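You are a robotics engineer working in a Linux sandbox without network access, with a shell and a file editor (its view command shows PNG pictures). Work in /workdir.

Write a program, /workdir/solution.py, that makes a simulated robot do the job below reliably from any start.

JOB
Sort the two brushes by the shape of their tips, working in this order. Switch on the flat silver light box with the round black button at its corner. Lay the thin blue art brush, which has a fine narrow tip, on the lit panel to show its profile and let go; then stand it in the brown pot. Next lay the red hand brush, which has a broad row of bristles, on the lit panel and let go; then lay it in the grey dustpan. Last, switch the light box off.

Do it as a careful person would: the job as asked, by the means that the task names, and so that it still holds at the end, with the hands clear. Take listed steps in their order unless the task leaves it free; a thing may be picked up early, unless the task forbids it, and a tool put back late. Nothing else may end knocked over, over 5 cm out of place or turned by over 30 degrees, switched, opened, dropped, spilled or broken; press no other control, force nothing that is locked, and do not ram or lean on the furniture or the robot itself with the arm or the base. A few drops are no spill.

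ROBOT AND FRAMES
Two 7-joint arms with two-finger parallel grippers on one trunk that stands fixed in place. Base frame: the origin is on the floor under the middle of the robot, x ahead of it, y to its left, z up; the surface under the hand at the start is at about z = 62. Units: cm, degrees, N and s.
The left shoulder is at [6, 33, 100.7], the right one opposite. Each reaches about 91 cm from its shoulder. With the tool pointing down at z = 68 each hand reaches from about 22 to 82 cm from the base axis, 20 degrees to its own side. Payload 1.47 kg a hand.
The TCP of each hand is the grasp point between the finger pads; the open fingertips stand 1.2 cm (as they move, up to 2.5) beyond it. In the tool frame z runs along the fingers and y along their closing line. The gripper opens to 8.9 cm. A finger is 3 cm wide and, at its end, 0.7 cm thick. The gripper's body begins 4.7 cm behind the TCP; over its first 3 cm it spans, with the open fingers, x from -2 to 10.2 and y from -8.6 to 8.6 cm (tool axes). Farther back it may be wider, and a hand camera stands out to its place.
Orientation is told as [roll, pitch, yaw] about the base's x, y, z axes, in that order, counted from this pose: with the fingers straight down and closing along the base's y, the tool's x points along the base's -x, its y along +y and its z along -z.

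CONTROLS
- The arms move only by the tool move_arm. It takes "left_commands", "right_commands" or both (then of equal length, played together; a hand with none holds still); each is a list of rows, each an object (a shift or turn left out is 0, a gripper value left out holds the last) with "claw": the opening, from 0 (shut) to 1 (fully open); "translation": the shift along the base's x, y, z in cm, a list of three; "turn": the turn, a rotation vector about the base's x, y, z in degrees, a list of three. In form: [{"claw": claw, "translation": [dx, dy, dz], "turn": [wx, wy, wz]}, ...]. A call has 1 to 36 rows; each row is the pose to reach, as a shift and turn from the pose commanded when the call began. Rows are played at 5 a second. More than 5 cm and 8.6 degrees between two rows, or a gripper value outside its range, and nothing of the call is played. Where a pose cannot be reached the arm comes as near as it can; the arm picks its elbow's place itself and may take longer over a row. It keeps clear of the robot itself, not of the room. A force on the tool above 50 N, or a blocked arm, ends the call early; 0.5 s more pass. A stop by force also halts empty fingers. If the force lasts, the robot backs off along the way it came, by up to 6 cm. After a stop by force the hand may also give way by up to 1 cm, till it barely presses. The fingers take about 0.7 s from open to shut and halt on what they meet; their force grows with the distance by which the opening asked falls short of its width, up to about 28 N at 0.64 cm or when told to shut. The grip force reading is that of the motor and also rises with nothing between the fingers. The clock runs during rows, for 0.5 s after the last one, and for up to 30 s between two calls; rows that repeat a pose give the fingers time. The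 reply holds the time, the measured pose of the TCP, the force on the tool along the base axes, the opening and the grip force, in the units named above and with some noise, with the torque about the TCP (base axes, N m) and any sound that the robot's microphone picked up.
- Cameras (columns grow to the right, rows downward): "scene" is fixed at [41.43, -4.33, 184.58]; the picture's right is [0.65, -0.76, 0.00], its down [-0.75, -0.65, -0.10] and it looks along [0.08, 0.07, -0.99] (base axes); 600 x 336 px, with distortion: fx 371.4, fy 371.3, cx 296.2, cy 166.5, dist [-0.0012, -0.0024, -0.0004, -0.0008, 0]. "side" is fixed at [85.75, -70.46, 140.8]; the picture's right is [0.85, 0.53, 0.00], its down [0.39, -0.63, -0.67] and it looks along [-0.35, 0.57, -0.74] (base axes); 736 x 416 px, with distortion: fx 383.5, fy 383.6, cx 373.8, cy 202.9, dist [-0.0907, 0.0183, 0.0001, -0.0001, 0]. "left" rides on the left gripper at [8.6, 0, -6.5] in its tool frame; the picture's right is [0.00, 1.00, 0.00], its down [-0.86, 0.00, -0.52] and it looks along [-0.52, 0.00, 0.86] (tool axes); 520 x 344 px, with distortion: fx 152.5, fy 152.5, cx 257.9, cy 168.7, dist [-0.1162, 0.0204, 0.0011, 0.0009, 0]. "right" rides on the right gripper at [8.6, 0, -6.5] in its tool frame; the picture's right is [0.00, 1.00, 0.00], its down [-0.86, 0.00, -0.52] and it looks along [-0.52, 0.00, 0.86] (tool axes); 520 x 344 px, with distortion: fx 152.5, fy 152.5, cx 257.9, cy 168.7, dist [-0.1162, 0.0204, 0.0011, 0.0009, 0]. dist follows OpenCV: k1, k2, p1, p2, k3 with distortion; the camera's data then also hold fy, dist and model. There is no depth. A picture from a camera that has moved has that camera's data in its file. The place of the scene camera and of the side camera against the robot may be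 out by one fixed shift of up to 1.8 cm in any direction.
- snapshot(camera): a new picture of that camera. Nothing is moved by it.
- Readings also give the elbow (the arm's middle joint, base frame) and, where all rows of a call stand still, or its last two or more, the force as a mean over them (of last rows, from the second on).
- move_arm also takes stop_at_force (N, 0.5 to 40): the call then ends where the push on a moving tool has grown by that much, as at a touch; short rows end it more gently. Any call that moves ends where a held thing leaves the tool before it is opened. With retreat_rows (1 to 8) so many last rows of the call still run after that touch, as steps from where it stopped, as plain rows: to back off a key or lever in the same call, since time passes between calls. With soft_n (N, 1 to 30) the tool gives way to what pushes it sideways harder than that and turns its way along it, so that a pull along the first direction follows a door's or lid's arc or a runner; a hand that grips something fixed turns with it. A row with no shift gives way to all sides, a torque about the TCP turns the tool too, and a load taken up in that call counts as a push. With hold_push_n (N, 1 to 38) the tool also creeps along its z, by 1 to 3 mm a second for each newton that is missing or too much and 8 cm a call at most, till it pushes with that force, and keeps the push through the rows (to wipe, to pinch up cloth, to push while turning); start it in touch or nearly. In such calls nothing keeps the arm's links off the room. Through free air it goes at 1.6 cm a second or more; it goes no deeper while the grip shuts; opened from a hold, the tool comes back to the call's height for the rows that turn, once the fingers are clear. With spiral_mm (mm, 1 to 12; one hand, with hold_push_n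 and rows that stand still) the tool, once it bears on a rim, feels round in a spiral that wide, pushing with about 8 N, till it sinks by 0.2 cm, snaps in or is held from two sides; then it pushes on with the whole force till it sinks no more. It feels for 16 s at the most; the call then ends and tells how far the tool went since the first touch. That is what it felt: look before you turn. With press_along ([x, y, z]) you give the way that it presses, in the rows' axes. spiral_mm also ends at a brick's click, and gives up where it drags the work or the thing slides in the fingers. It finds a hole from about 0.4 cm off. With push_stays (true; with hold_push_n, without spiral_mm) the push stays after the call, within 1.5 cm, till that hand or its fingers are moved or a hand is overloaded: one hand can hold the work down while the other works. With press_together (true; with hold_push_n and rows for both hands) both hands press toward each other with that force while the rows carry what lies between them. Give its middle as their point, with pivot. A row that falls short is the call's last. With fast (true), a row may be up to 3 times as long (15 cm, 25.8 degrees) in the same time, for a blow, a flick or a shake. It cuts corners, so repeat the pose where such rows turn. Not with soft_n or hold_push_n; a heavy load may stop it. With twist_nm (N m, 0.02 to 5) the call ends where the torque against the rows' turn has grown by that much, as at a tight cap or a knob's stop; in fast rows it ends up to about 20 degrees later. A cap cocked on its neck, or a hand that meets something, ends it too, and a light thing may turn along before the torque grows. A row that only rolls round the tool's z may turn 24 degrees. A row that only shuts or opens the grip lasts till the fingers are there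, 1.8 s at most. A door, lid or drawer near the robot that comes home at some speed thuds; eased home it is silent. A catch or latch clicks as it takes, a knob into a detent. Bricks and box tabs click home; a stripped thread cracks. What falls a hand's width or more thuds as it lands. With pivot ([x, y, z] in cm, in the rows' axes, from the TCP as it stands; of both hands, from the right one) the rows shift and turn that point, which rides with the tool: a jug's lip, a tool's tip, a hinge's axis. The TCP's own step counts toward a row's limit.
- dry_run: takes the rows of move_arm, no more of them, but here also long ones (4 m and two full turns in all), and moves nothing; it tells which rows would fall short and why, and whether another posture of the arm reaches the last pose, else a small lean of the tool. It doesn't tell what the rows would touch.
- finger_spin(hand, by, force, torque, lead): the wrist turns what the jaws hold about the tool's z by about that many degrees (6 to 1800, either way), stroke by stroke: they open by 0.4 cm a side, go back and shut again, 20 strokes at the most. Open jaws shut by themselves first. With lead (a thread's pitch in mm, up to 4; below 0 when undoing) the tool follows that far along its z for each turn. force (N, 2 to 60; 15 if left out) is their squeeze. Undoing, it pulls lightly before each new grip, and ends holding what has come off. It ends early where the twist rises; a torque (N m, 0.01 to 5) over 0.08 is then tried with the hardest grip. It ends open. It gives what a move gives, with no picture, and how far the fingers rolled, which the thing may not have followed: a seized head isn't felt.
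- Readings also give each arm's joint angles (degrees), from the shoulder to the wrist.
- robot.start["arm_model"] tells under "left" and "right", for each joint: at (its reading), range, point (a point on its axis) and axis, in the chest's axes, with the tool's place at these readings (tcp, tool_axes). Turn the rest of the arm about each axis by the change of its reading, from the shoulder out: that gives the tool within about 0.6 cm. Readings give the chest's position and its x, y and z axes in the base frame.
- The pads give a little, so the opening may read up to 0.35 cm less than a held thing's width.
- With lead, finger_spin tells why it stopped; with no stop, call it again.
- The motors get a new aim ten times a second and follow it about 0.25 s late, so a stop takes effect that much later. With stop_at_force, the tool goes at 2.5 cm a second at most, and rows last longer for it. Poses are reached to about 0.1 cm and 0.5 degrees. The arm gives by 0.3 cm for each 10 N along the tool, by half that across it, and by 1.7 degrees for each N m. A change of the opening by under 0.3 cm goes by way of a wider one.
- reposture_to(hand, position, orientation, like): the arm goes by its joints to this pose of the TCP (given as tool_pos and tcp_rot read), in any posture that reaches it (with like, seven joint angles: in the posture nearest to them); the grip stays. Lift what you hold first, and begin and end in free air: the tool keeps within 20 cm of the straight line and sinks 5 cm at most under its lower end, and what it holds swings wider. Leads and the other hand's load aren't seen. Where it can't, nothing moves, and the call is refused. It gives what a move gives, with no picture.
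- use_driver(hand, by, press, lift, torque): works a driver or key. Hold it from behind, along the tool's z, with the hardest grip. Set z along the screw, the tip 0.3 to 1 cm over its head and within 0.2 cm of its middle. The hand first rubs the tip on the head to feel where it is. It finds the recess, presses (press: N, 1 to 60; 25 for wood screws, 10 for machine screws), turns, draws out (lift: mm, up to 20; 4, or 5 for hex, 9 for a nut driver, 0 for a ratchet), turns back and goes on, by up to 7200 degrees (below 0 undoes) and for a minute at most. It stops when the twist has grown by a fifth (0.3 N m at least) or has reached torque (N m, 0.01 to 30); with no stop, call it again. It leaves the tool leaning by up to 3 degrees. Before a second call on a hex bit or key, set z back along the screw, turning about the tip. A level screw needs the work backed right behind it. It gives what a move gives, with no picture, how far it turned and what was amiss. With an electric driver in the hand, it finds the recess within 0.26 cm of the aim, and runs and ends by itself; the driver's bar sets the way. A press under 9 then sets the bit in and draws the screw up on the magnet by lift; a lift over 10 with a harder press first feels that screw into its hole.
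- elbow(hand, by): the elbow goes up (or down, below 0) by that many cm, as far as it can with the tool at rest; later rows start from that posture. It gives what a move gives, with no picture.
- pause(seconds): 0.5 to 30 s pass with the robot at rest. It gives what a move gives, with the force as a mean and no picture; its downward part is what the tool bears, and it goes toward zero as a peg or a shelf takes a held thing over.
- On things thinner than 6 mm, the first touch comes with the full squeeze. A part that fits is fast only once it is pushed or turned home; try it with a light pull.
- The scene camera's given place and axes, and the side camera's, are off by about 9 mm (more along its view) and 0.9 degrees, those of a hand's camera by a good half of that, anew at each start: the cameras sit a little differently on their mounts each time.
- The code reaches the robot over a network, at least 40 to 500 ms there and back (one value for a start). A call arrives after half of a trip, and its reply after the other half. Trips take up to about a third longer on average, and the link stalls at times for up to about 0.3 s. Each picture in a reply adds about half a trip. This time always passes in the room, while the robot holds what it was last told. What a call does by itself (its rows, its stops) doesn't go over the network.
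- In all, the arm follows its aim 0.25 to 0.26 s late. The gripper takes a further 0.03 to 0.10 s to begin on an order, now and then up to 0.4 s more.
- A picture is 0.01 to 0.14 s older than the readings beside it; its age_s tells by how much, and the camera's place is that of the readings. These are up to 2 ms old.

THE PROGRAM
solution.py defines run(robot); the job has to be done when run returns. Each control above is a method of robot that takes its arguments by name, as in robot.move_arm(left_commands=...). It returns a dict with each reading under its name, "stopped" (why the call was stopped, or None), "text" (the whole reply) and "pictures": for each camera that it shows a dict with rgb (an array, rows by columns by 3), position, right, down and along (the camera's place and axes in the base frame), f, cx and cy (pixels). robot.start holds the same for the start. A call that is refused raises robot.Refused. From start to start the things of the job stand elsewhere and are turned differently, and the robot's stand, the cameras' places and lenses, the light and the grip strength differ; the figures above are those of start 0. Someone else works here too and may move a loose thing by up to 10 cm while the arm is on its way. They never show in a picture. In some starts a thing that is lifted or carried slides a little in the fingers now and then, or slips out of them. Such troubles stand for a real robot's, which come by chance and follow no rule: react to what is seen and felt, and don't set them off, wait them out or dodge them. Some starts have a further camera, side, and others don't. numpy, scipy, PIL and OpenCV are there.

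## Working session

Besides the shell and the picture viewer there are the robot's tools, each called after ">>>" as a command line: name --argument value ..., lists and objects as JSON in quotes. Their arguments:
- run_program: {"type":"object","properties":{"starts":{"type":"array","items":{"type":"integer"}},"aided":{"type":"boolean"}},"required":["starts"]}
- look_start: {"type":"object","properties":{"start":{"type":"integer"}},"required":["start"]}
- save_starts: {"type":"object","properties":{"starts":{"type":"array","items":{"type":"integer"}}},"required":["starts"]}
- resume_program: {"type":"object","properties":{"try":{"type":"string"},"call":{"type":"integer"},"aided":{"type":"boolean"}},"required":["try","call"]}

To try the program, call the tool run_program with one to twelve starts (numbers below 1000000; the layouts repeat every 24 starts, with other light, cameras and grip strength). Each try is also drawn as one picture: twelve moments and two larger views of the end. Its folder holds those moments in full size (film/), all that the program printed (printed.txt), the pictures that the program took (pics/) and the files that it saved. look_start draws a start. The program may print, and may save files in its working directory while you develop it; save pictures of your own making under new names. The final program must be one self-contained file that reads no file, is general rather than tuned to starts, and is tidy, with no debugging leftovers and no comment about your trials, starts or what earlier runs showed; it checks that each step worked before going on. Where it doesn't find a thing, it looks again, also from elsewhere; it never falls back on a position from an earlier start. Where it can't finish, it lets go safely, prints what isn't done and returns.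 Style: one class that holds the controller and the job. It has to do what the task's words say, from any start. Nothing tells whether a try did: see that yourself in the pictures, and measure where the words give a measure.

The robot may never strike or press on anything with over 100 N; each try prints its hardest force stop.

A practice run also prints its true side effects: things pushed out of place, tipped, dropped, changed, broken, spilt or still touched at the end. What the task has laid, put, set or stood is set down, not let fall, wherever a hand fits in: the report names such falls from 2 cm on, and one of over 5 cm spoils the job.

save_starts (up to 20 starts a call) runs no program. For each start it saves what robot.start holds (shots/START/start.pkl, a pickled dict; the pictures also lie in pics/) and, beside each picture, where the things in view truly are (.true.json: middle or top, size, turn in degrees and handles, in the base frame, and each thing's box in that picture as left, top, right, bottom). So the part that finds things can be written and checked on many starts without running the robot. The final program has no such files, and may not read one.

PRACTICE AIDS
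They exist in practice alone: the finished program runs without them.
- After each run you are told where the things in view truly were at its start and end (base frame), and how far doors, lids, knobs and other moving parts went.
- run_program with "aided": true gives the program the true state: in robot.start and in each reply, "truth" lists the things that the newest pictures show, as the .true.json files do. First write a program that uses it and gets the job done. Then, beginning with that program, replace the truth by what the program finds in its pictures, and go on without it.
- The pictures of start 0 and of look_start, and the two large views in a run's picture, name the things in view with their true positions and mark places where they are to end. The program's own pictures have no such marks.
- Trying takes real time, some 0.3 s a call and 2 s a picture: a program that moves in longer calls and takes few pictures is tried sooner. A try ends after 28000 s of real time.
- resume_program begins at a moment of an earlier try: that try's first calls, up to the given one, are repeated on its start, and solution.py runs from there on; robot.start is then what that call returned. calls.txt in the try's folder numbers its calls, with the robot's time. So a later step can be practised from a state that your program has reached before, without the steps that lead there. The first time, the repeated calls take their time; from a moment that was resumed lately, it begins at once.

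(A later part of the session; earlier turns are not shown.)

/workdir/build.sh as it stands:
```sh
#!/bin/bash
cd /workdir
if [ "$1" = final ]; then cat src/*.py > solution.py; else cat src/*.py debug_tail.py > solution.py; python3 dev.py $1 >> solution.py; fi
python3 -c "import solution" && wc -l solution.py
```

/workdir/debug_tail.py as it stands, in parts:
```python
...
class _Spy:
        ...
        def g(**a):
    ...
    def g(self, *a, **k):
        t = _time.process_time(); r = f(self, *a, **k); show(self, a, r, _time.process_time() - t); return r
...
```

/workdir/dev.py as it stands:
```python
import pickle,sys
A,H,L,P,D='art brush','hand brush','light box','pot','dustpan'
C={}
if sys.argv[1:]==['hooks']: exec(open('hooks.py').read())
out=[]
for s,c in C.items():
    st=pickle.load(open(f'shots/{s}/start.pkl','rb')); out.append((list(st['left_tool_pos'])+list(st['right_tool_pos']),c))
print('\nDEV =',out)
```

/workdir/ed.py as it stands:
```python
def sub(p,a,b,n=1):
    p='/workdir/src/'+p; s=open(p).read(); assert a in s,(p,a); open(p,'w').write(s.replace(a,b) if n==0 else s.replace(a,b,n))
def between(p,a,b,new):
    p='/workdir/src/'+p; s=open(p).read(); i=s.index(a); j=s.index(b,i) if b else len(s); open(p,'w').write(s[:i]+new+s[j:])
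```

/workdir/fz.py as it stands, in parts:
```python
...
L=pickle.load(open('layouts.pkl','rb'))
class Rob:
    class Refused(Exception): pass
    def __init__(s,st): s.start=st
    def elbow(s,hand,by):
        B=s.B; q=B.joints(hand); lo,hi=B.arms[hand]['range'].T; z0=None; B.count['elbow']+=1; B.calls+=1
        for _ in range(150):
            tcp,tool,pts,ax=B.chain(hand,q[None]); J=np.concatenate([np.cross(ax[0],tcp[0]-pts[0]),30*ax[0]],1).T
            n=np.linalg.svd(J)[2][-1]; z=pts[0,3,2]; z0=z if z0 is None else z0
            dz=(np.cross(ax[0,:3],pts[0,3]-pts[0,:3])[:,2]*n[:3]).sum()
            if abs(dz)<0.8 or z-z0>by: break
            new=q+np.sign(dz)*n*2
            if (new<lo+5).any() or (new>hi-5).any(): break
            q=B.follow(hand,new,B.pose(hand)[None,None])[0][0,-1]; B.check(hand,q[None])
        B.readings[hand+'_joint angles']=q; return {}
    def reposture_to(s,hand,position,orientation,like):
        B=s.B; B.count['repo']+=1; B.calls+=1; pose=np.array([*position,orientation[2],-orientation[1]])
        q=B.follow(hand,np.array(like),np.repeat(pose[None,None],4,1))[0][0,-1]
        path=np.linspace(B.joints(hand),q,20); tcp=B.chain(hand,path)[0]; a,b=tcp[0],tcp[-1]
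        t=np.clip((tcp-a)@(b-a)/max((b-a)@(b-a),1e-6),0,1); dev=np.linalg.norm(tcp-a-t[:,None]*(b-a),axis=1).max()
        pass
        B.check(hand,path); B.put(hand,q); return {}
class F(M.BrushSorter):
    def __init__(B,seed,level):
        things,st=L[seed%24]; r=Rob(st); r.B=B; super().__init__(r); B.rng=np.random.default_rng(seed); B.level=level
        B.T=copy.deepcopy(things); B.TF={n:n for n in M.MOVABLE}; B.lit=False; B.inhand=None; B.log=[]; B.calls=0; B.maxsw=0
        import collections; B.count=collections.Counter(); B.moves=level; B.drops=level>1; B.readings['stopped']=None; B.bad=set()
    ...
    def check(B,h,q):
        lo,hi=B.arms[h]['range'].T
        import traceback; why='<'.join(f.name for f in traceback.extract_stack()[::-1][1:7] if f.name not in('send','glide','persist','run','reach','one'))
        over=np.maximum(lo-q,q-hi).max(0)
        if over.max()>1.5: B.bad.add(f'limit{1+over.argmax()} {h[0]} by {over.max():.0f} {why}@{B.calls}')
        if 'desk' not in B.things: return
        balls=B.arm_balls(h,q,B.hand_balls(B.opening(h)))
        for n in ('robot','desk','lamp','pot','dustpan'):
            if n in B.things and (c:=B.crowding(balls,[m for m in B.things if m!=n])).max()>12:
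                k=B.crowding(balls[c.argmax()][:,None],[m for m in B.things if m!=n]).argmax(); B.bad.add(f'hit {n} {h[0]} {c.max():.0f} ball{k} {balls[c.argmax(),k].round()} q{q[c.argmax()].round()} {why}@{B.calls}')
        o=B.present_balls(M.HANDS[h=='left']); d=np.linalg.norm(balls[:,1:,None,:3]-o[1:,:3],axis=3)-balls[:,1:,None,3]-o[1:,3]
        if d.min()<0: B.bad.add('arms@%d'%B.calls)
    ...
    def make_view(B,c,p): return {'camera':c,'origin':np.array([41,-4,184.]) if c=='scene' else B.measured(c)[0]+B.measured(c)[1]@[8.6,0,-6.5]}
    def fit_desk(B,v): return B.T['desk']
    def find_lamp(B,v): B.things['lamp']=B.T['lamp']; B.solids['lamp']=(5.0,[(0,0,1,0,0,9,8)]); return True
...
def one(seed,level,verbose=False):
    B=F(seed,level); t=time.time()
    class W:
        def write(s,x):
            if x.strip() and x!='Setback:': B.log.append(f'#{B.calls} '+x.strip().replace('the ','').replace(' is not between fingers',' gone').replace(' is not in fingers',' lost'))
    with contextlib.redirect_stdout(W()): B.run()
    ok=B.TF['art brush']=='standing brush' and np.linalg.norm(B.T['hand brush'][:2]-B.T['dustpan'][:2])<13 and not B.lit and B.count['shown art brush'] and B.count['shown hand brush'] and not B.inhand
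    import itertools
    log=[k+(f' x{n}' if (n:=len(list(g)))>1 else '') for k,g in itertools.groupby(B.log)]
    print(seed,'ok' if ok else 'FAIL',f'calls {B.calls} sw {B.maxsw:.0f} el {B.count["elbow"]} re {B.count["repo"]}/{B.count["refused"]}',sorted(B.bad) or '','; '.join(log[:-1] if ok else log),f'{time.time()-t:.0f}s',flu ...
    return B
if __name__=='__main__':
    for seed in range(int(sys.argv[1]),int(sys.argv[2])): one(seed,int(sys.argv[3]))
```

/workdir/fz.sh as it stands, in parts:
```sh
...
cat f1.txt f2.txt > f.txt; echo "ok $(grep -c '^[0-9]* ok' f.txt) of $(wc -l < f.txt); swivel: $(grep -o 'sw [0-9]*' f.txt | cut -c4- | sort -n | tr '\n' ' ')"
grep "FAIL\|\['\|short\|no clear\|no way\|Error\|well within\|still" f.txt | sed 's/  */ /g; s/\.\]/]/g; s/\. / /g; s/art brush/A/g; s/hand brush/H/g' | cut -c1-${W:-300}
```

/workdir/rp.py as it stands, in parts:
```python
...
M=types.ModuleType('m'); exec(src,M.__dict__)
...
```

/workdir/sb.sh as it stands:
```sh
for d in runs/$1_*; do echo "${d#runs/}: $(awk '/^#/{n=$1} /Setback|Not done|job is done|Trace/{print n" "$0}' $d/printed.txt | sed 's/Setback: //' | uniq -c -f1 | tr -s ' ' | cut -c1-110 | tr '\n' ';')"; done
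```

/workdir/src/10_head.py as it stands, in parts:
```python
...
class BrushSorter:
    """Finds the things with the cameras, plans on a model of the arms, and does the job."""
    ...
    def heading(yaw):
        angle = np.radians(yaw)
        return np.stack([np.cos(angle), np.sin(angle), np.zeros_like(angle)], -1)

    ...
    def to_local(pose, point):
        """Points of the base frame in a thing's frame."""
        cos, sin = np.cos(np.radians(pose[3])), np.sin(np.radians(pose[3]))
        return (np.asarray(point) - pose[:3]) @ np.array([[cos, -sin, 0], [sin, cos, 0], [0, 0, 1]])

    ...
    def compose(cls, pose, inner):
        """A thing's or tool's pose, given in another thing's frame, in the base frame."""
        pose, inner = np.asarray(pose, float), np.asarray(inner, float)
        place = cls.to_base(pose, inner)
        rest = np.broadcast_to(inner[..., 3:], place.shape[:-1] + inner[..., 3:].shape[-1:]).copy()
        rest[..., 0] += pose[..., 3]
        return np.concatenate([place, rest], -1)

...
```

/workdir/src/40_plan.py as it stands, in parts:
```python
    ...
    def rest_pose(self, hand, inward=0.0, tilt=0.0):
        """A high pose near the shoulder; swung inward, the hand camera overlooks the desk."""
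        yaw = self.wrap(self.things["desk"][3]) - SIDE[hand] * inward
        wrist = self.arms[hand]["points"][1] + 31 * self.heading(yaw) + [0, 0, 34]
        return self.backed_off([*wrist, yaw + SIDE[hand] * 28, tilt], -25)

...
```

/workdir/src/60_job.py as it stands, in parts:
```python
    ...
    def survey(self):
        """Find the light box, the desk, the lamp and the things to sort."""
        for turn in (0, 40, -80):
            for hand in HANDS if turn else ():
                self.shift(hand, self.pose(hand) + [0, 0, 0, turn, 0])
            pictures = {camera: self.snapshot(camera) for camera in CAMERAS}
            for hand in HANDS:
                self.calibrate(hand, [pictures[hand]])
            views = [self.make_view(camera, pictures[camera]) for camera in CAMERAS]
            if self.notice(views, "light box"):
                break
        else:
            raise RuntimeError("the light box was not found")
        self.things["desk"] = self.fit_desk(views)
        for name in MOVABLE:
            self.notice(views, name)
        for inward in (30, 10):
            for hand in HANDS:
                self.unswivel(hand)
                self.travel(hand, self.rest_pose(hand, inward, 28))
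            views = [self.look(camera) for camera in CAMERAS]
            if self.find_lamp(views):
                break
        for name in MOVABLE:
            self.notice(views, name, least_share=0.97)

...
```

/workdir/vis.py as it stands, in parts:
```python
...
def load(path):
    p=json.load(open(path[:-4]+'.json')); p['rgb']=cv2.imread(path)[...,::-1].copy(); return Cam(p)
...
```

```bash
cd /workdir && ls shots | tr '\n' ' '; python3 - <<'EOF'
import re
s=open('fz.py').read()
s=s.replace("""things,st=L[seed%24]; r=Rob(st)""","""things,st=L[seed%24]; S=STARTS[seed%24]; st=S[seed//24%len(S)]; things=dict(things); things['desk']=M.BrushSorter.compose(things['light box'],[1.2,-2.2,0,0]); B.wall=(99,); r=Rob(st)""")
s=s.replace("""class Rob:""","""import glob,os
if not os.path.exists('starts.pkl'):
    STARTS=[[] for _ in range(24)]; seen=set()
    for f in glob.glob('shots/*/start.pkl')+glob.glob('runs/*/record.pkl'):
        n=int(f.split('/')[1].split('start')[-1])
        if n in seen: continue
        st=pickle.load(open(f,'rb')); st=st.get('start',st); seen.add(n); STARTS[n%24].append({k:v for k,v in st.items() if k not in('pictures','truth')})
    pickle.dump(STARTS,open('starts.pkl','wb'))
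STARTS=pickle.load(open('starts.pkl','rb'))
class Rob:""")
s=s.replace("def fit_desk(B,v): return B.T['desk']","def fit_desk(B,v): return B.T['desk']+[B.rng.normal(),B.rng.normal()*1.3-0.5,0,B.rng.normal()*0.6]")
s=s.replace("""        for n in ('robot','desk','lamp','pot','dustpan'):
""","""        g=(57.5-B.to_local(B.T['desk'],balls[...,:3])[...,1]-balls[...,3]).min(1)
        if g[0]>g.min() and g.min()<B.wall[0]: B.wall=(g.min(),why,q[g.argmin(),:3].round())
        for n in ('robot','lamp','pot','dustpan'):
""")
s=s.replace("""f'calls {B.calls} sw""","""f'wall {B.wall[0]:.1f} {B.wall[1:] if B.wall[0]<4 else ""} calls {B.calls} sw""")
s=s.replace("for seed in range(int(sys.argv[1]),int(sys.argv[2])): one(seed,int(sys.argv[3]))","for seed in range(int(sys.argv[1]),int(sys.argv[2])):\n        if not os.environ.get('TIGHT') or seed%24 in (2,6,12,14,16,17,18,20): one(seed,int(sys.argv[3]))")
open('fz.py','w').write(s)
EOF
sed -i 's/swivel: \$(grep -o .sw \[0-9\]\*. f.txt | cut -c4- | sort -n | tr .\\n. . .)/wall: $(grep -o "wall [-0-9.]*" f.txt | cut -c6- | sort -n | head -20 | tr "\\n" " ") swivel: $(grep -o "sw [0-9]*" f.txt | cut -c4- | sort -n | tail -8 | tr "\\n" " ")/' fz.sh; sed -i 's/well within/well within\\|wall [-0-3]\\./' fz.sh; cat fz.sh; python3 -c "import fz; print([len(s) for s in fz.STARTS])"; time TIGHT=1 ./fz.sh 0 72 0
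```

```text
0 1 10 11 12 13 14 15 16 17 18 19 2 20 21 22 23 24 25 26 27 28 29 3 30 31 32 33 34 35 36 37 38 39 4 40 41 42 43 44 45 46 47 48 49 5 50 51 52 53 54 55 56 57 58 59 6 60 61 62 63 7 8 9 #!/bin/bash
# fz.sh first count level
export OMP_NUM_THREADS=1 OPENBLAS_NUM_THREADS=1; cd /workdir; h=$(($1+$2/2))
python3 fz.py $1 $h $3 > f1.txt 2>&1 & python3 fz.py $h $(($1+$2)) $3 > f2.txt 2>&1; wait
cat f1.txt f2.txt > f.txt; echo "ok $(grep -c '^[0-9]* ok' f.txt) of $(wc -l < f.txt); wall: $(grep -o "wall [-0-9.]*" f.txt | cut -c6- | sort -n | head -20 | tr "\n" " ") swivel: $(grep -o "sw [0-9]*" f.txt | cut -c4- | sort -n | tail -8 | tr "\n" " ")"
grep "FAIL\|\['\|short\|no clear\|no way\|Error\|well within\|wall [-0-3]\.\|still" f.txt | sed 's/  */ /g; s/\.\]/]/g; s/\. / /g; s/art brush/A/g; s/hand brush/H/g' | cut -c1-${W:-300}
[4, 4, 4, 3, 3, 3, 3, 3, 3, 3, 3, 3, 3, 3, 3, 3, 3, 3, 3, 3, 3, 3, 3, 3]
ok 20 of 24; wall: 1.1 1.6 1.9 2.0 2.0 2.1 2.1 2.3 2.4 2.8 2.8 3.4 3.9 3.9 4.2 4.4 4.7 4.7 4.9 5.0  swivel: 30 32 35 40 44 44 46 48 
2 FAIL wall 2.3 ('travel<survey', array([ 39., -32., -8])) calls 11 sw 0 el 2 re 0/0 #9 no clear way for left hand x12; #11 Not done: switch light box on; lay A on lit panel; stand A in pot; lay H on lit panel; lay H in dustpan; switch light box off 2s
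6 ok wall 3.9 ('travel<rest<approach', array([ 20., -34., -14])) calls 87 sw 48 el 4 re 1/0 11s
16 ok wall 2.8 ('travel<rest<approach', array([ 16., -33., -12])) calls 89 sw 19 el 4 re 0/0 12s
17 ok wall 3.4 ('travel<rest<switch', array([ 18., -33., -12])) calls 82 sw 25 el 4 re 0/0 12s
18 FAIL wall 2.1 ('travel<survey', array([ 39., -32., -8])) calls 10 sw 0 el 1 re 0/0 #8 no clear way for left hand x12; #10 Not done: switch light box on; lay A on lit panel; stand A in pot; lay H on lit panel; lay H in dustpan; switch light box off 2s
26 ok wall 1.9 ('travel<rest<approach', array([ 27., -34., -18])) calls 87 sw 35 el 4 re 0/0 11s
30 ok wall 2.8 ('travel<rest<switch', array([ 25., -34., -17])) calls 90 sw 46 el 4 re 1/0 11s
40 ok wall 1.6 ('travel<rest<approach', array([ 21., -34., -14])) calls 89 sw 18 el 3 re 1/0 12s
42 FAIL wall 2.1 ('travel<survey', array([ 39., -32., -8])) calls 10 sw 0 el 0 re 1/0 #9 no clear way for left hand x12; #10 Not done: switch light box on; lay A on lit panel; stand A in pot; lay H on lit panel; lay H in dustpan; switch light box off 3s
44 ok wall 1.1 ('reposture_to<unswivel<survey', array([116., -25., -87])) calls 89 sw 12 el 0 re 2/0 11s
50 FAIL wall 4.9 calls 64 sw 40 el 18 re 2/0 #47 no clear way for left hand; #48 no clear way for left hand; #49 no clear way for left hand; #50 no clear way for left hand; #51 no clear way for left hand; #52 no clear way for left hand; #53 no clear way for left hand; #54 no clear way for left hand;
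62 ok wall 2.4 ('travel<rest<approach', array([ 23., -34., -16])) calls 92 sw 28 el 3 re 1/0 12s
64 ok wall 3.9 ('travel<rest<approach', array([ 12., -33., -8])) calls 88 sw 24 el 3 re 1/0 12s
65 ok wall 2.0 ('travel<rest<switch', array([ 23., -34., -16])) calls 83 sw 25 el 5 re 0/0 12s
66 ok wall 2.0 ('travel<rest<approach', array([ 25., -34., -17])) calls 90 sw 19 el 2 re 0/0 12s
real	2m42.701s
user	4m10.942s
sys	0m4.592s
```

```bash
cd /workdir && python3 - <<'EOF'
from ed import *
sub('40_plan.py','+ 31 * self.heading(yaw) + [0, 0, 34]','+ 39 * self.heading(yaw) + [0, 0, 34]')
sub('60_job.py','for inward in (30, 10):','for inward in (24, 8):')
sub('60_job.py','self.rest_pose(hand, inward, 28)','self.rest_pose(hand, inward, 14)')
EOF
time TIGHT=1 ./fz.sh 0 72 0
```

```text
ok 24 of 24; wall: 1.1 4.0 4.0 4.0 4.2 4.4 4.7 5.0 5.0 5.3 5.4 5.4 5.5 5.6 5.9 6.0 6.1 6.1 6.3 6.4  swivel: 28 28 29 40 44 45 48 48 
44 ok wall 1.1 ('reposture_to<unswivel<survey', array([116., -25., -87])) calls 89 sw 10 el 0 re 2/0 12s
real	2m53.837s
user	4m47.853s
sys	0m5.005s
```

```bash
cd /workdir && ./build.sh && (nohup ./fz.sh 200 200 2 > fz1.txt 2>&1 &) ; sleep 1; echo started
```

```text
1398 solution.py
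started
```

>>> run_program --starts '[74,75,76,77,78,79,80,81]'

```text
start 74: the program ran to its end; ended at 196 s after 87 calls; force stops 0; side effects: none; picture: runs/024_start74/film.png
truly, at the start (base frame, cm): light box power button middle [63.0, -16.5, 64.2], slid to -0.0 (shut 0.0, open 0.2); art brush middle [51.3, 19.8, 62.5], turned 71.0 degrees; light box top top [77.9, 0.0, 64.2], turned -90.0 degrees; brush water pot middle [57.9, 43.4, 66.2], turned 119.0 degrees; hand brush middle [51.0, -6.9, 65.9], turned -90.0 degrees; dustpan middle [60.8, -41.8, 65.2], turned -7.0 degrees; paper blending stump middle [71.0, 33.0, 62.7], turned -90.0 degrees
truly, at the end (base frame, cm): light box power button middle [63.0, -16.5, 64.2], slid to -0.0 (shut 0.0, open 0.2); art brush middle [59.1, 47.6, 72.4], turned 74.0 degrees; light box top top [77.9, 0.0, 64.2], turned -90.0 degrees; brush water pot middle [57.9, 43.4, 66.2], turned 119.0 degrees; hand brush middle [67.0, -38.7, 66.3], turned -116.0 degrees; dustpan middle [60.8, -41.8, 65.2], turned -7.0 degrees
truly, parts that move: light box power button slides from 0 (shut) to 2 (open) mm: -0 at the start, -0 to 1.4 on the way, -0 at the end; top plan chest drawer slides from 0 (shut) to 613 (open) mm: 0 at the start, 0 to 0 on the way, 0 at the end; second plan chest drawer slides from 0 (shut) to 613 (open) mm: 0 at the start, 0 to 0 on the way, 0 at the end; third plan chest drawer slides from 0 (shut) to 613 (open) mm: 0 at the start, 0 to 0 on the way, 0 at the end; desk lamp switch slides from 0 (shut) to 2 (open) mm: -0 at the start, -0 to -0 on the way, -0 at the end

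start 75: the program ran to its end; ended at 216 s after 89 calls; force stops 0; side effects: none; picture: runs/024_start75/film.png
truly, at the start (base frame, cm): light box power button middle [58.0, -6.5, 64.2], slid to -0.0 (shut 0.0, open 0.2); art brush middle [40.5, 13.6, 62.5], turned -95.0 degrees; light box top top [72.9, 10.0, 64.2], turned -90.0 degrees; brush water pot middle [53.4, 47.0, 66.2], turned 163.0 degrees; hand brush middle [46.0, 3.1, 65.9], turned -90.0 degrees; dustpan middle [62.4, -27.8, 65.2], turned 0.0 degrees; light box middle [72.0, 10.0, 63.1], turned -90.0 degrees; paper blending stump middle [66.0, 43.0, 62.7], turned -90.0 degrees
truly, at the end (base frame, cm): light box power button middle [58.0, -6.5, 64.2], slid to -0.0 (shut 0.0, open 0.2); art brush middle [54.4, 50.6, 71.9], turned 79.0 degrees; light box top top [72.9, 10.0, 64.2], turned -90.0 degrees; brush water pot middle [53.4, 47.0, 66.2], turned 163.0 degrees; hand brush middle [66.5, -23.9, 66.3], turned -110.0 degrees; dustpan middle [62.4, -27.8, 65.2], turned 0.0 degrees
truly, parts that move: light box power button slides from 0 (shut) to 2 (open) mm: -0 at the start, -0 to 1.5 on the way, -0 at the end; top plan chest drawer slides from 0 (shut) to 613 (open) mm: 0 at the start, 0 to 0 on the way, 0 at the end; second plan chest drawer slides from 0 (shut) to 613 (open) mm: 0 at the start, 0 to 0 on the way, 0 at the end; third plan chest drawer slides from 0 (shut) to 613 (open) mm: 0 at the start, 0 to 0 on the way, 0 at the end; fourth plan chest drawer slides from 0 (shut) to 613 (open) mm: 0 at the start, 0 to 0 on the way, 0 at the end; desk lamp switch slides from 0 (shut) to 2 (open) mm: -0 at the start, -0 to -0 on the way, -0 at the end

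start 76: the program ran to its end; ended at 442 s after 167 calls; force stops 0; side effects: hand brush on the floor; hand brush was dropped, not set down; picture: runs/024_start76/film.png
truly, at the start (base frame, cm): light box power button middle [63.0, -11.5, 64.2], slid to -0.0 (shut 0.0, open 0.2); art brush middle [47.8, 23.1, 62.5], turned -43.0 degrees; light box top top [77.9, 5.0, 64.2], turned -90.0 degrees; brush water pot middle [53.7, 37.9, 66.2], turned -107.0 degrees; hand brush middle [51.0, -1.9, 65.9], turned -90.0 degrees; dustpan middle [57.0, -34.6, 65.2], turned 16.0 degrees; paper blending stump middle [71.0, 38.0, 62.7], turned -90.0 degrees; desk lamp middle [85.5, 35.0, 84.8], turned -65.0 degrees; light box middle [77.0, 5.0, 63.1], turned -90.0 degrees
truly, at the end (base frame, cm): art brush middle [53.5, 41.6, 71.9], turned 87.0 degrees; light box top top [77.9, 5.0, 64.2], turned -90.0 degrees; brush water pot middle [53.7, 37.9, 66.2], turned -107.0 degrees; hand brush middle [24.6, -3.9, 7.1], turned -51.0 degrees; dustpan middle [57.3, -35.6, 65.2], turned 20.0 degrees
truly, parts that move: light box power button slides from 0 (shut) to 2 (open) mm: -0 at the start, -0 to 1.4 on the way, -0 at the end; top plan chest drawer slides from 0 (shut) to 613 (open) mm: 0 at the start, 0 to 0 on the way, 0 at the end; second plan chest drawer slides from 0 (shut) to 613 (open) mm: 0 at the start, 0 to 0 on the way, 0 at the end; third plan chest drawer slides from 0 (shut) to 613 (open) mm: 0 at the start, 0 to 0 on the way, 0 at the end; desk lamp switch slides from 0 (shut) to 2 (open) mm: -0 at the start, -0 to -0 on the way, -0 at the end; fourth plan chest drawer slides from 0 (shut) to 613 (open) mm: 0 at the start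, 0 to 0 on the way, 0 at the end

start 77: the program ran to its end; ended at 219 s after 82 calls; force stops 0; side effects: none; picture: runs/024_start77/film.png
truly, at the start (base frame, cm): light box power button middle [58.0, -6.5, 64.2], slid to -0.0 (shut 0.0, open 0.2); art brush middle [39.4, 19.4, 62.5], turned -84.0 degrees; light box top top [72.9, 10.0, 64.2], turned -90.0 degrees; brush water pot middle [42.5, 41.5, 66.2], turned -96.0 degrees; hand brush middle [45.9, -12.1, 65.9], turned 112.0 degrees; dustpan middle [76.8, -31.7, 65.2], turned 174.0 degrees; light box middle [72.0, 10.0, 63.1], turned -90.0 degrees; paper blending stump middle [66.0, 43.0, 62.7], turned -90.0 degrees
truly, at the end (base frame, cm): light box power button middle [58.0, -6.5, 64.2], slid to -0.0 (shut 0.0, open 0.2); art brush middle [41.2, 45.0, 71.8], turned 110.0 degrees; light box top top [72.9, 10.0, 64.2], turned -90.0 degrees; brush water pot middle [42.5, 41.5, 66.2], turned -96.0 degrees; hand brush middle [69.7, -34.5, 66.3], turned 54.0 degrees; dustpan middle [76.8, -31.7, 65.2], turned 174.0 degrees; cotton rag middle [38.5, -66.4, 80.3], its own corners [[26.5, -55.3, 80.3], [27.0, -76.9, 80.4], [48.9, -76.6, 80.3], [48.5, -55.1, 80.5]], 100% lying open
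truly, parts that move: light box power button slides from 0 (shut) to 2 (open) mm: -0 at the start, -0 to 2 on the way, -0 at the end; top plan chest drawer slides from 0 (shut) to 613 (open) mm: 0 at the start, 0 to 0 on the way, 0 at the end; second plan chest drawer slides from 0 (shut) to 613 (open) mm: 0 at the start, 0 to 0 on the way, 0 at the end; third plan chest drawer slides from 0 (shut) to 613 (open) mm: 0 at the start, 0 to 0 on the way, 0 at the end; desk lamp switch slides from 0 (shut) to 2 (open) mm: -0 at the start, -0 to -0 on the way, -0 at the end; fourth plan chest drawer slides from 0 (shut) to 613 (open) mm: 0 at the start, 0 to 0 on the way, 0 at the end

start 78: the program ran to its end; ended at 219 s after 90 calls; force stops 0; side effects: none; picture: runs/024_start78/film.png
truly, at the start (base frame, cm): light box power button middle [63.0, -16.5, 64.2], slid to -0.0 (shut 0.0, open 0.2); art brush middle [50.8, 26.9, 62.5], turned -1.0 degrees; light box top top [77.9, 0.0, 64.2], turned -90.0 degrees; brush water pot middle [56.5, 40.5, 66.2], turned -5.0 degrees; hand brush middle [54.3, 4.4, 65.9], turned -99.0 degrees; dustpan middle [60.6, -40.3, 65.2], turned 12.0 degrees; paper blending stump middle [71.0, 33.0, 62.7], turned -90.0 degrees; desk lamp middle [85.5, 30.0, 84.8], turned -65.0 degrees; light box middle [77.0, 0.0, 63.1], turned -90.0 degrees
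truly, at the end (base frame, cm): light box power button middle [63.0, -16.5, 64.2], slid to -0.0 (shut 0.0, open 0.2); art brush middle [56.4, 44.2, 71.9], turned 91.0 degrees; light box top top [77.9, 0.0, 64.2], turned -90.0 degrees; brush water pot middle [56.5, 40.5, 66.2], turned -5.0 degrees; hand brush middle [63.9, -35.4, 66.3], turned -99.0 degrees; dustpan middle [60.6, -40.3, 65.2], turned 12.0 degrees
truly, parts that move: light box power button slides from 0 (shut) to 2 (open) mm: -0 at the start, -0 to 1.4 on the way, -0 at the end; top plan chest drawer slides from 0 (shut) to 613 (open) mm: 0 at the start, 0 to 0 on the way, 0 at the end; second plan chest drawer slides from 0 (shut) to 613 (open) mm: 0 at the start, 0 to 0 on the way, 0 at the end; third plan chest drawer slides from 0 (shut) to 613 (open) mm: 0 at the start, 0 to 0 on the way, 0 at the end; desk lamp switch slides from 0 (shut) to 2 (open) mm: -0 at the start, -0 to -0 on the way, -0 at the end; fourth plan chest drawer slides from 0 (shut) to 613 (open) mm: 0 at the start, 0 to 0 on the way, 0 at the end

start 79: the program ran to its end; ended at 227 s after 93 calls; force stops 0; side effects: none; picture: runs/024_start79/film.png
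truly, at the start (base frame, cm): light box power button middle [58.0, -11.5, 64.2], slid to -0.0 (shut 0.0, open 0.2); art brush middle [44.1, 23.6, 62.5], turned 47.0 degrees; light box top top [72.9, 5.0, 64.2], turned -90.0 degrees; brush water pot middle [41.9, 38.5, 66.2], turned -84.0 degrees; hand brush middle [46.0, -1.9, 65.9], turned -90.0 degrees; dustpan middle [73.1, -35.6, 65.2], turned -2.0 degrees; light box middle [72.0, 5.0, 63.1], turned -90.0 degrees; paper blending stump middle [66.0, 38.0, 62.7], turned -90.0 degrees; desk lamp middle [80.5, 35.0, 84.8], turned -65.0 degrees; top plan chest drawer middle [65.5, 2.0, 53.2], slid to 0.0 (shut 0.0, open 61.3)
truly, at the end (base frame, cm): light box power button middle [58.0, -11.5, 64.2], slid to -0.0 (shut 0.0, open 0.2); art brush middle [41.7, 42.3, 71.8], turned 97.0 degrees; light box top top [72.9, 5.0, 64.2], turned -90.0 degrees; brush water pot middle [41.9, 38.5, 66.2], turned -84.0 degrees; hand brush middle [78.2, -31.8, 66.3], turned -112.0 degrees; dustpan middle [73.1, -35.6, 65.2], turned -2.0 degrees
truly, parts that move: light box power button slides from 0 (shut) to 2 (open) mm: -0 at the start, -0 to 1.2 on the way, -0 at the end; top plan chest drawer slides from 0 (shut) to 613 (open) mm: 0 at the start, 0 to 0 on the way, 0 at the end; second plan chest drawer slides from 0 (shut) to 613 (open) mm: 0 at the start, 0 to 0 on the way, 0 at the end; third plan chest drawer slides from 0 (shut) to 613 (open) mm: 0 at the start, 0 to 0 on the way, 0 at the end; desk lamp switch slides from 0 (shut) to 2 (open) mm: -0 at the start, -0 to -0 on the way, -0 at the end; fourth plan chest drawer slides from 0 (shut) to 613 (open) mm: 0 at the start, 0 to 0 on the way, 0 at the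 end

start 80: the program ran to its end; ended at 256 s after 88 calls; force stops 0; side effects: none; picture: runs/024_start80/film.png
truly, at the start (base frame, cm): light box power button middle [63.0, -6.5, 64.2], slid to -0.0 (shut 0.0, open 0.2); art brush middle [48.5, 20.3, 62.5], turned -52.0 degrees; light box top top [77.9, 10.0, 64.2], turned -90.0 degrees; brush water pot middle [59.4, 37.4, 66.2], turned -174.0 degrees; hand brush middle [48.1, -6.8, 65.9], turned -92.0 degrees; dustpan middle [71.5, -26.9, 65.2], turned -174.0 degrees
truly, at the end (base frame, cm): light box power button middle [63.0, -6.5, 64.2], slid to -0.0 (shut 0.0, open 0.2); art brush middle [62.5, 35.4, 71.9], turned -28.0 degrees; light box top top [77.9, 10.0, 64.2], turned -90.0 degrees; brush water pot middle [59.4, 37.4, 66.2], turned -174.0 degrees; hand brush middle [63.3, -26.9, 66.3], turned 134.0 degrees; dustpan middle [71.5, -26.9, 65.2], turned -174.0 degrees; fixative sprayer trigger middle [19.5, -65.7, 98.0], turned to -0.0 degrees (shut 0.0, open 20.0); fixative sprayer middle [21.0, -63.0, 91.2], turned 60.0 degrees; cotton rag middle [43.5, -66.4, 80.3], its own corners [[31.5, -55.3, 80.3], [32.0, -76.9, 80.4], [53.9, -76.6, 80.3], [53.5, -55.1, 80.5]], 100% lying open
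truly, parts that move: light box power button slides from 0 (shut) to 2 (open) mm: -0 at the start, -0 to 1.3 on the way, -0 at the end; top plan chest drawer slides from 0 (shut) to 613 (open) mm: 0 at the start, 0 to 0 on the way, 0 at the end; second plan chest drawer slides from 0 (shut) to 613 (open) mm: 0 at the start, 0 to 0 on the way, 0 at the end; third plan chest drawer slides from 0 (shut) to 613 (open) mm: 0 at the start, 0 to 0 on the way, 0 at the end; fixative sprayer trigger turns from 0 (shut) to 20 (open) degrees: -0 at the start, -0 to -0 on the way, -0 at the end; desk lamp switch slides from 0 (shut) to 2 (open) mm: -0 at the start, -0 to -0 on the way, -0 at the end

start 81: the program ran to its end; ended at 303 s after 114 calls; force stops 0; side effects: none; picture: runs/024_start81/film.png
truly, at the start (base frame, cm): light box power button middle [58.0, -6.5, 64.2], slid to -0.0 (shut 0.0, open 0.2); art brush middle [37.5, 4.2, 62.5], turned 90.0 degrees; light box top top [72.9, 10.0, 64.2], turned -90.0 degrees; brush water pot middle [50.9, 49.8, 66.2], turned 131.0 degrees; hand brush middle [46.0, 3.1, 65.9], turned -90.0 degrees; dustpan middle [81.6, -30.4, 65.2], turned 162.0 degrees; light box middle [72.0, 10.0, 63.1], turned -90.0 degrees; desk lamp middle [80.5, 40.0, 84.8], turned -65.0 degrees; paper blending stump middle [66.0, 43.0, 62.7], turned -90.0 degrees
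truly, at the end (base frame, cm): light box power button middle [58.0, -6.5, 64.2], slid to -0.0 (shut 0.0, open 0.2); art brush middle [51.5, 53.5, 71.8], turned 82.0 degrees; light box top top [72.9, 10.0, 64.2], turned -90.0 degrees; brush water pot middle [50.9, 49.8, 66.2], turned 131.0 degrees; hand brush middle [73.4, -29.8, 66.3], turned -147.0 degrees; dustpan middle [81.6, -30.4, 65.2], turned 162.0 degrees; cotton rag middle [38.5, -66.4, 80.3], its own corners [[26.5, -55.3, 80.3], [27.0, -76.9, 80.4], [48.9, -76.6, 80.3], [48.5, -55.1, 80.5]], 100% lying open
truly, parts that move: light box power button slides from 0 (shut) to 2 (open) mm: -0 at the start, -0 to 1.4 on the way, -0 at the end; top plan chest drawer slides from 0 (shut) to 613 (open) mm: 0 at the start, 0 to 0 on the way, 0 at the end; second plan chest drawer slides from 0 (shut) to 613 (open) mm: 0 at the start, 0 to 0 on the way, 0 at the end; third plan chest drawer slides from 0 (shut) to 613 (open) mm: 0 at the start, 0 to 0 on the way, 0 at the end; fourth plan chest drawer slides from 0 (shut) to 613 (open) mm: 0 at the start, 0 to 0 on the way, 0 at the end; desk lamp switch slides from 0 (shut) to 2 (open) mm: -0 at the start, -0 to -0 on the way, -0 at the end
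```

```bash
cd /workdir && ./sb.sh 024; grep find_lamp runs/024*/printed.txt | cut -c6-80; awk '/^#4[5-9] /{f=1} f' runs/024_start76/printed.txt | cut -c1-200 | head -90
```

```text
024_start74:  1 #87 The job is done.;
024_start75:  1 #89 The job is done.;
024_start76:  2 #76 the dustpan is no longer where it was; 1 #91 the hand brush is not in the fingers; 3 #115 the hand brush was not found; 1 #167 Not done: lay the hand brush in the dustpan;
024_start77:  1 #82 The job is done.;
024_start78:  1 #90 The job is done.;
024_start79:  1 #22 the art brush is not between the fingers; 1 #93 The job is done.;
024_start80:  1 #88 The job is done.;
024_start81:  1 #37 the art brush is not between the fingers; 1 #56 the art brush is not in the fingers; 1 #114 The job is done.;
024_start74/printed.txt:   find_lamp [] -> True [75.8 25.6 98.2  0. ] (0.0s
024_start75/printed.txt:   find_lamp [] -> True [71.1 35.4 97.8  0. ] (0.0s
024_start76/printed.txt:   find_lamp [] -> True [77.5 31.8 98.1  0. ] (0.0s
024_start77/printed.txt:   find_lamp [] -> True [70.7 35.8 98.8  0. ] (0.0s
024_start78/printed.txt:   find_lamp [] -> True [80.2 27.3 96.6  0. ] (0.0s
024_start79/printed.txt:   find_lamp [] -> True [73.7 32.3 98.   0. ] (0.0s
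024_start80/printed.txt:   find_lamp [] -> True [74.4 31.9 99.9  0. ] (0.0s
024_start81/printed.txt:   find_lamp [] -> True [73.4 38.1 98.5  0. ] (0.0s
#45 snap left
   dustpan: False [ 56.9 -34.9  62.   15.5]  d1.3 sc [0] 
   hand brush: False [ 51.1  -2.2  62.  269.6]  d0.8 sc [0] 
   pot: True [53.5 36.8 62.   0. ]  d1.2 sc [(0.63, 0.89)] 
#46 move l t112 p[53.36, 37.84, 87.6] r[0.2, -56.2, 90.3] F[-0.3, -0.5, 0.3] w0.91 q[21, 21, -5, 117, -54, 74, -43] 
#47 move l t118 p[53.46, 37.87, 77.11] r[0.2, -56.2, 90.3] F[1.4, -0.2, -0.4] w0.91 q[22, 35, -8, 115, -56, 66, -34] stopped in row 25 (left hand): the force on the tool changed by as much as was aske
   set_down [] -> 0.029239333683378277  (0.0s)
#48 snap left
#49 move l t120 p[53.49, 37.75, 77.1] r[0.2, -56.2, 90.3] F[-0.3, 0.0, 0.5] w3.08 q[22, 35, -8, 115, -55, 66, -34] 
#50 move l t122 p[53.58, 27.63, 83.7] r[0.2, -56.1, 89.7] F[0.6, 0.1, -1.5] w3.08 q[30, 32, -2, 106, -47, 80, -38] 
#51 snap left
   pot: True [53.6 36.8 62.   0. ]  d0.7 sc [(0.67, 0.85), (0.68, 1.0)] 
   dustpan: False [ 56.9 -34.9  62.   15.5]  d1.3 sc [0] 
   hand brush: False [ 51.1  -2.2  62.  269.6]  d0.8 sc [0] 
   art brush: True [ 52.9  38.2  62.  276.7] standing brush d0.8 sc [0, (0.75, 1.0)] 
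   plan_grasp ['hand brush', 'light box'] -> (np.float64(6.523041816040196), 'right', array([  4. ,  -0. ,   6.5, 180. ,  25. ]), 0)  (2.1s)
#52 move l t129 p[55.55, 28.75, 125.78] r[-0.4, -44.4, 76.7] F[-0.4, 0.1, 0.8] w8.88 q[27, 11, 0, 66, -46, 108, -90] 
#53 move l t133 p[45.05, 32.96, 109.72] r[-0.1, 0.1, 27.7] F[1.1, -0.2, -0.3] w8.88 q[10, -17, -8, 113, -2, 84, -150] 
#54 move r t137 p[52.29, -30.02, 109.66] r[0.1, -9.3, -120.4] F[0.5, 1.2, -0.1] w6.3 q[10, 2, -2, 92, -7, 91, -52] 
#55 move r t142 p[52.3, -29.99, 109.63] r[-0.1, -20.5, 131.8] F[-0.2, 0.6, 1.1] w6.3 q[6, 10, -12, 83, 16, 102, 44] 
#56 move r t146 p[50.95, -11.12, 79.46] r[0.0, -24.8, 89.8] F[-0.4, -0.6, -0.2] w6.3 q[18, 19, 2, 127, 44, 33, 73] 
#57 snap right
   pot: True [53.6 36.8 62.   0. ]  d0.7 sc [(0.5, 1.0)] 
   dustpan: False [ 56.9 -34.9  62.   15.5]  d1.3 sc [0] 
   hand brush: True [ 51.2  -2.3  62.  269.8]  d0.8 sc [(0.99, 1.0)] 
#58 move r t149 p[51.0, -10.15, 76.7] r[0.0, -24.8, 89.8] F[0.3, 1.8, -0.1] w6.3 q[18, 23, 4, 126, 47, 30, 70] 
#59 move r t154 p[51.02, -6.32, 68.54] r[0.0, -24.8, 89.8] F[0.4, 0.1, -0.8] w6.3 q[20, 38, 8, 119, 56, 21, 63] 
#60 snap right
   between_fingers ['right', 'hand brush'] -> True  (0.0s)
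#61 move r t156 p[51.01, -6.32, 68.54] r[0.0, -24.8, 89.8] F[-0.1, -0.3, -0.4] w3.59 q[20, 38, 8, 119, 56, 21, 63] 
#62 move r t158 p[50.8, -6.39, 72.59] r[0.0, -24.8, 89.8] F[0.6, -0.8, -1.8] w3.59 q[22, 31, 5, 122, 52, 25, 68] 
   out_of_balance ['right'] -> False  (0.0s)
   plan_ending ['light box'] -> (np.float64(5.49280239993217), array([ 70.2,   1.1,  70.7, 449.1,  25. ]))  (1.1s)
#63 move r t162 p[69.98, 1.03, 78.78] r[-0.3, -25.1, 89.5] F[-0.8, -0.7, -1.5] w3.59 q[25, 57, -4, 64, 34, 53, 94] 
#64 move r t167 p[70.01, 1.07, 70.76] r[-0.2, -25.0, 89.5] F[0.3, -0.3, -1.7] w3.59 q[24, 67, -2, 60, 35, 48, 91] stopped in row 21 (right hand): the force on the tool changed by as much as was asked;
   set_down [] -> 0.012015135850276693  (0.0s)
#65 move r t169 p[70.09, 1.08, 70.8] r[-0.3, -25.1, 89.5] F[0.1, -0.3, 0.1] w6.37 q[24, 67, -2, 60, 35, 48, 91] 
#66 move r t171 p[70.03, -4.0, 81.77] r[0.2, -25.1, 89.3] F[-0.5, -0.6, 0.8] w6.37 q[21, 51, -4, 70, 33, 55, 90] 
#67 snap right
   pot: False [53.6 36.8 62.   0. ]  d0.7 sc [0] 
   dustpan: False [ 56.9 -34.9  62.   15.5]  d1.3 sc [0] 
   hand brush: True [ 70.2   5.1  64.2 269.2]  d0.8 sc [(0.97, 1.0), 0, 0, 0] 
   light box: True [77.1  5.  62.   0.1]  d1.3 sc [(0.47, 0.87), (0.75, 0.87)] 
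   plan_grasp ['hand brush', 'dustpan'] -> (np.float64(4.47901083135034), 'right', array([  4. ,  -0. ,   6.5, 180. ,  25. ]), 0)  (0.8s)
   plan_grasp ['hand brush', 'dustpan'] -> (np.float64(4.47901083135034), 'right', array([  4. ,  -0. ,   6.5, 180. ,  25. ]), 0)  (0.8s)
#68 move r t176 p[70.1, -3.99, 81.58] r[0.2, -25.1, 88.8] F[-0.8, 0.5, 0.3] w6.37 q[21, 51, -4, 70, 34, 55, 91] 
#69 snap right
   pot: False [53.6 36.8 62.   0. ]  d0.7 sc [0] 
   dustpan: False [ 56.9 -34.9  62.   15.5]  d1.3 sc [0] 
   hand brush: True [ 70.2   5.1  64.2 269.1]  d0.8 sc [(0.96, 1.0), 0, 0, 0] 
#70 move r t179 p[70.14, -2.76, 78.89] r[0.2, -25.1, 88.8] F[-0.1, 0.0, -0.3] w6.37 q[21, 54, -4, 69, 34, 53, 91] 
#71 move r t185 p[70.2, 0.99, 70.71] r[0.2, -25.1, 88.8] F[-0.6, 0.3, -0.7] w6.37 q[24, 67, -2, 59, 34, 48, 92] 
#72 snap right
   between_fingers ['right', 'hand brush'] -> True  (0.0s)
#73 move r t186 p[70.18, 0.98, 70.71] r[0.3, -25.1, 88.8] F[-0.5, -0.4, 0.1] w3.59 q[24, 67, -2, 59, 34, 48, 92] 
#74 move r t188 p[70.28, 0.95, 74.64] r[0.3, -25.0, 88.8] F[-0.7, 0.3, -1.9] w3.59 q[24, 63, -3, 61, 34, 51, 93] 
   out_of_balance ['right'] -> False  (0.0s)
   plan_ending ['dustpan'] -> (np.float64(3.083187802037103), array([ 60.4, -33.7,  68.8, 445.5,  25. ]))  (0.1s)
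#75 move r t193 p[60.48, -33.71, 76.74] r[0.0, -25.2, 85.6] F[-0.1, 0.2, -2.6] w3.59 q[-3, 33, -7, 108, 40, 49, 57] 
#76 snap right
   pot: False [53.6 36.8 62.   0. ]  d0.7 sc [0] 
   dustpan: False [ 56.9 -34.9  62.   15.5]  dinf sc [0] 
Setback: the dustpan is no longer where it was
#77 move r t199 p[57.4, -25.67, 109.65] r[0.1, -22.1, 113.8] F[0.2, -1.0, -2.4] w3.59 q[3, 16, -6, 76, 21, 98, 65] 
#78 move r t204 p[57.35, -25.56, 109.66] r[-0.1, -8.9, -115.9] F[-0.8, 0.1, -2.3] w3.59 q[3, 14, 11, 78, -9, 94, -51] 
#79 move r t209 p[45.0, -32.98, 109.6] r[0.0, -0.1, -28.3] F[0.0, 0.0, -1.9] w3.59 q[-10, -17, 8, 113, 2, 84, -154] 
#80 move l t214 p[51.08, 4.88, 96.9] r[-0.1, -9.9, 148.7] F[-0.8, -0.3, 0.2] w8.82 q[21, 20, 13, 89, -4, 81, 4] 
#81 move l t218 p[57.0, -22.98, 84.11] r[-0.2, -20.0, -90.2] F[-0.4, -0.2, 0.6] w8.82 q[45, 59, -1, 53, 19, 56, 125] 
#82 snap left
   dustpan: True [ 57.  -34.5  62.   14.2]  d1.0 sc [(0.99, 1.0)] 
   plan_ending ['dustpan'] -> (np.float64(2.7678056338503554), array([ 60.5, -33.8,  68.8, 304.2,  25. ]))  (0.1s)
#83 move l t224 p[51.05, 4.88, 97.01] r[-0.2, -10.0, 148.8] F[0.6, 0.2, -0.6] w8.82 q[21, 20, 13, 89, -4, 81, 4] 
#84 move l t229 p[44.96, 33.02, 109.74] r[-0.1, -0.1, 27.8] F[-0.2, 0.1, 0.8] w8.82 q[10, -17, -8, 113, -2, 84, -150] 
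#85 move r t233 p[61.79, -33.44, 107.75] r[0.3, -24.8, -55.9] F[-0.2, 0.3, -2.0] w3.59 q[0, 6, 8, 98, -25, 67, -108] 
#86 move r t237 p[60.65, -33.86, 76.82] r[0.3, -24.8, -55.9] F[0.0, 0.2, -2.9] w3.59 q[2, 28, 1, 119, -49, 28, -78] 
#87 snap right
   pot: False [53.6 36.8 62.   0. ]  d0.7 sc [0] 
   dustpan: False [ 57.  -34.5  62.   14.2]  dinf sc [0] 
Setback: the dustpan is no longer where it was
#88 move r t242 p[57.67, -26.6, 106.11] r[0.3, -24.8, -56.3] F[0.6, -0.3, -1.7] w3.59 q[5, 1, 11, 105, -26, 68, -99] 
#89 move r t246 p[45.04, -32.97, 109.63] r[0.0, 0.1, -28.2] F[-0.1, -0.7, -1.5] w3.59 q[-4, -17, 3, 113, 1, 84, -153] 
#90 move l t250 p[51.01, 5.1, 96.93] r[0.0, -9.9, 148.7] F[0.1, 0.5, -0.2] w8.82 q[20, 20, 14, 90, -4, 81, 4] 
#91 move l t252 p[52.36, -1.12, 94.05] r[-0.2, -12.1, 175.8] F[-0.1, -0.5, -0.5] w8.86 q[26, 31, 11, 78, 0, 82, 32] stopped in row 7 (right hand): the held thing left the tool; the commanded pose is n
Setback: the hand brush is not in the fingers
#92 move l t258 p[44.89, 33.1, 109.66] r[0.3, -0.1, 28.1] F[-0.1, -0.2, -1.3] w8.85 q[4, -17, -4, 113, -1, 84, -151]  heard: thud
#93 move r t261 p[46.69, -28.32, 84.04] r[0.1, -19.9, -30.1] F[0.8, 0.5, 1.1] w8.89 q[-4, -6, 12, 152, -32, 21, -113] 
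#94 snap right
   dustpan: True [ 56.9 -35.9  62.   19.1]  d1.0 sc [(0.93, 1.0)] 
#95 move r t264 p[46.78, -31.39, 89.12] r[0.1, -0.1, -59.9] F[-0.1, 0.1, 0.3] w8.89 q[-2, -6, 4, 137, 0, 49, -118] 
#96 snap right
```

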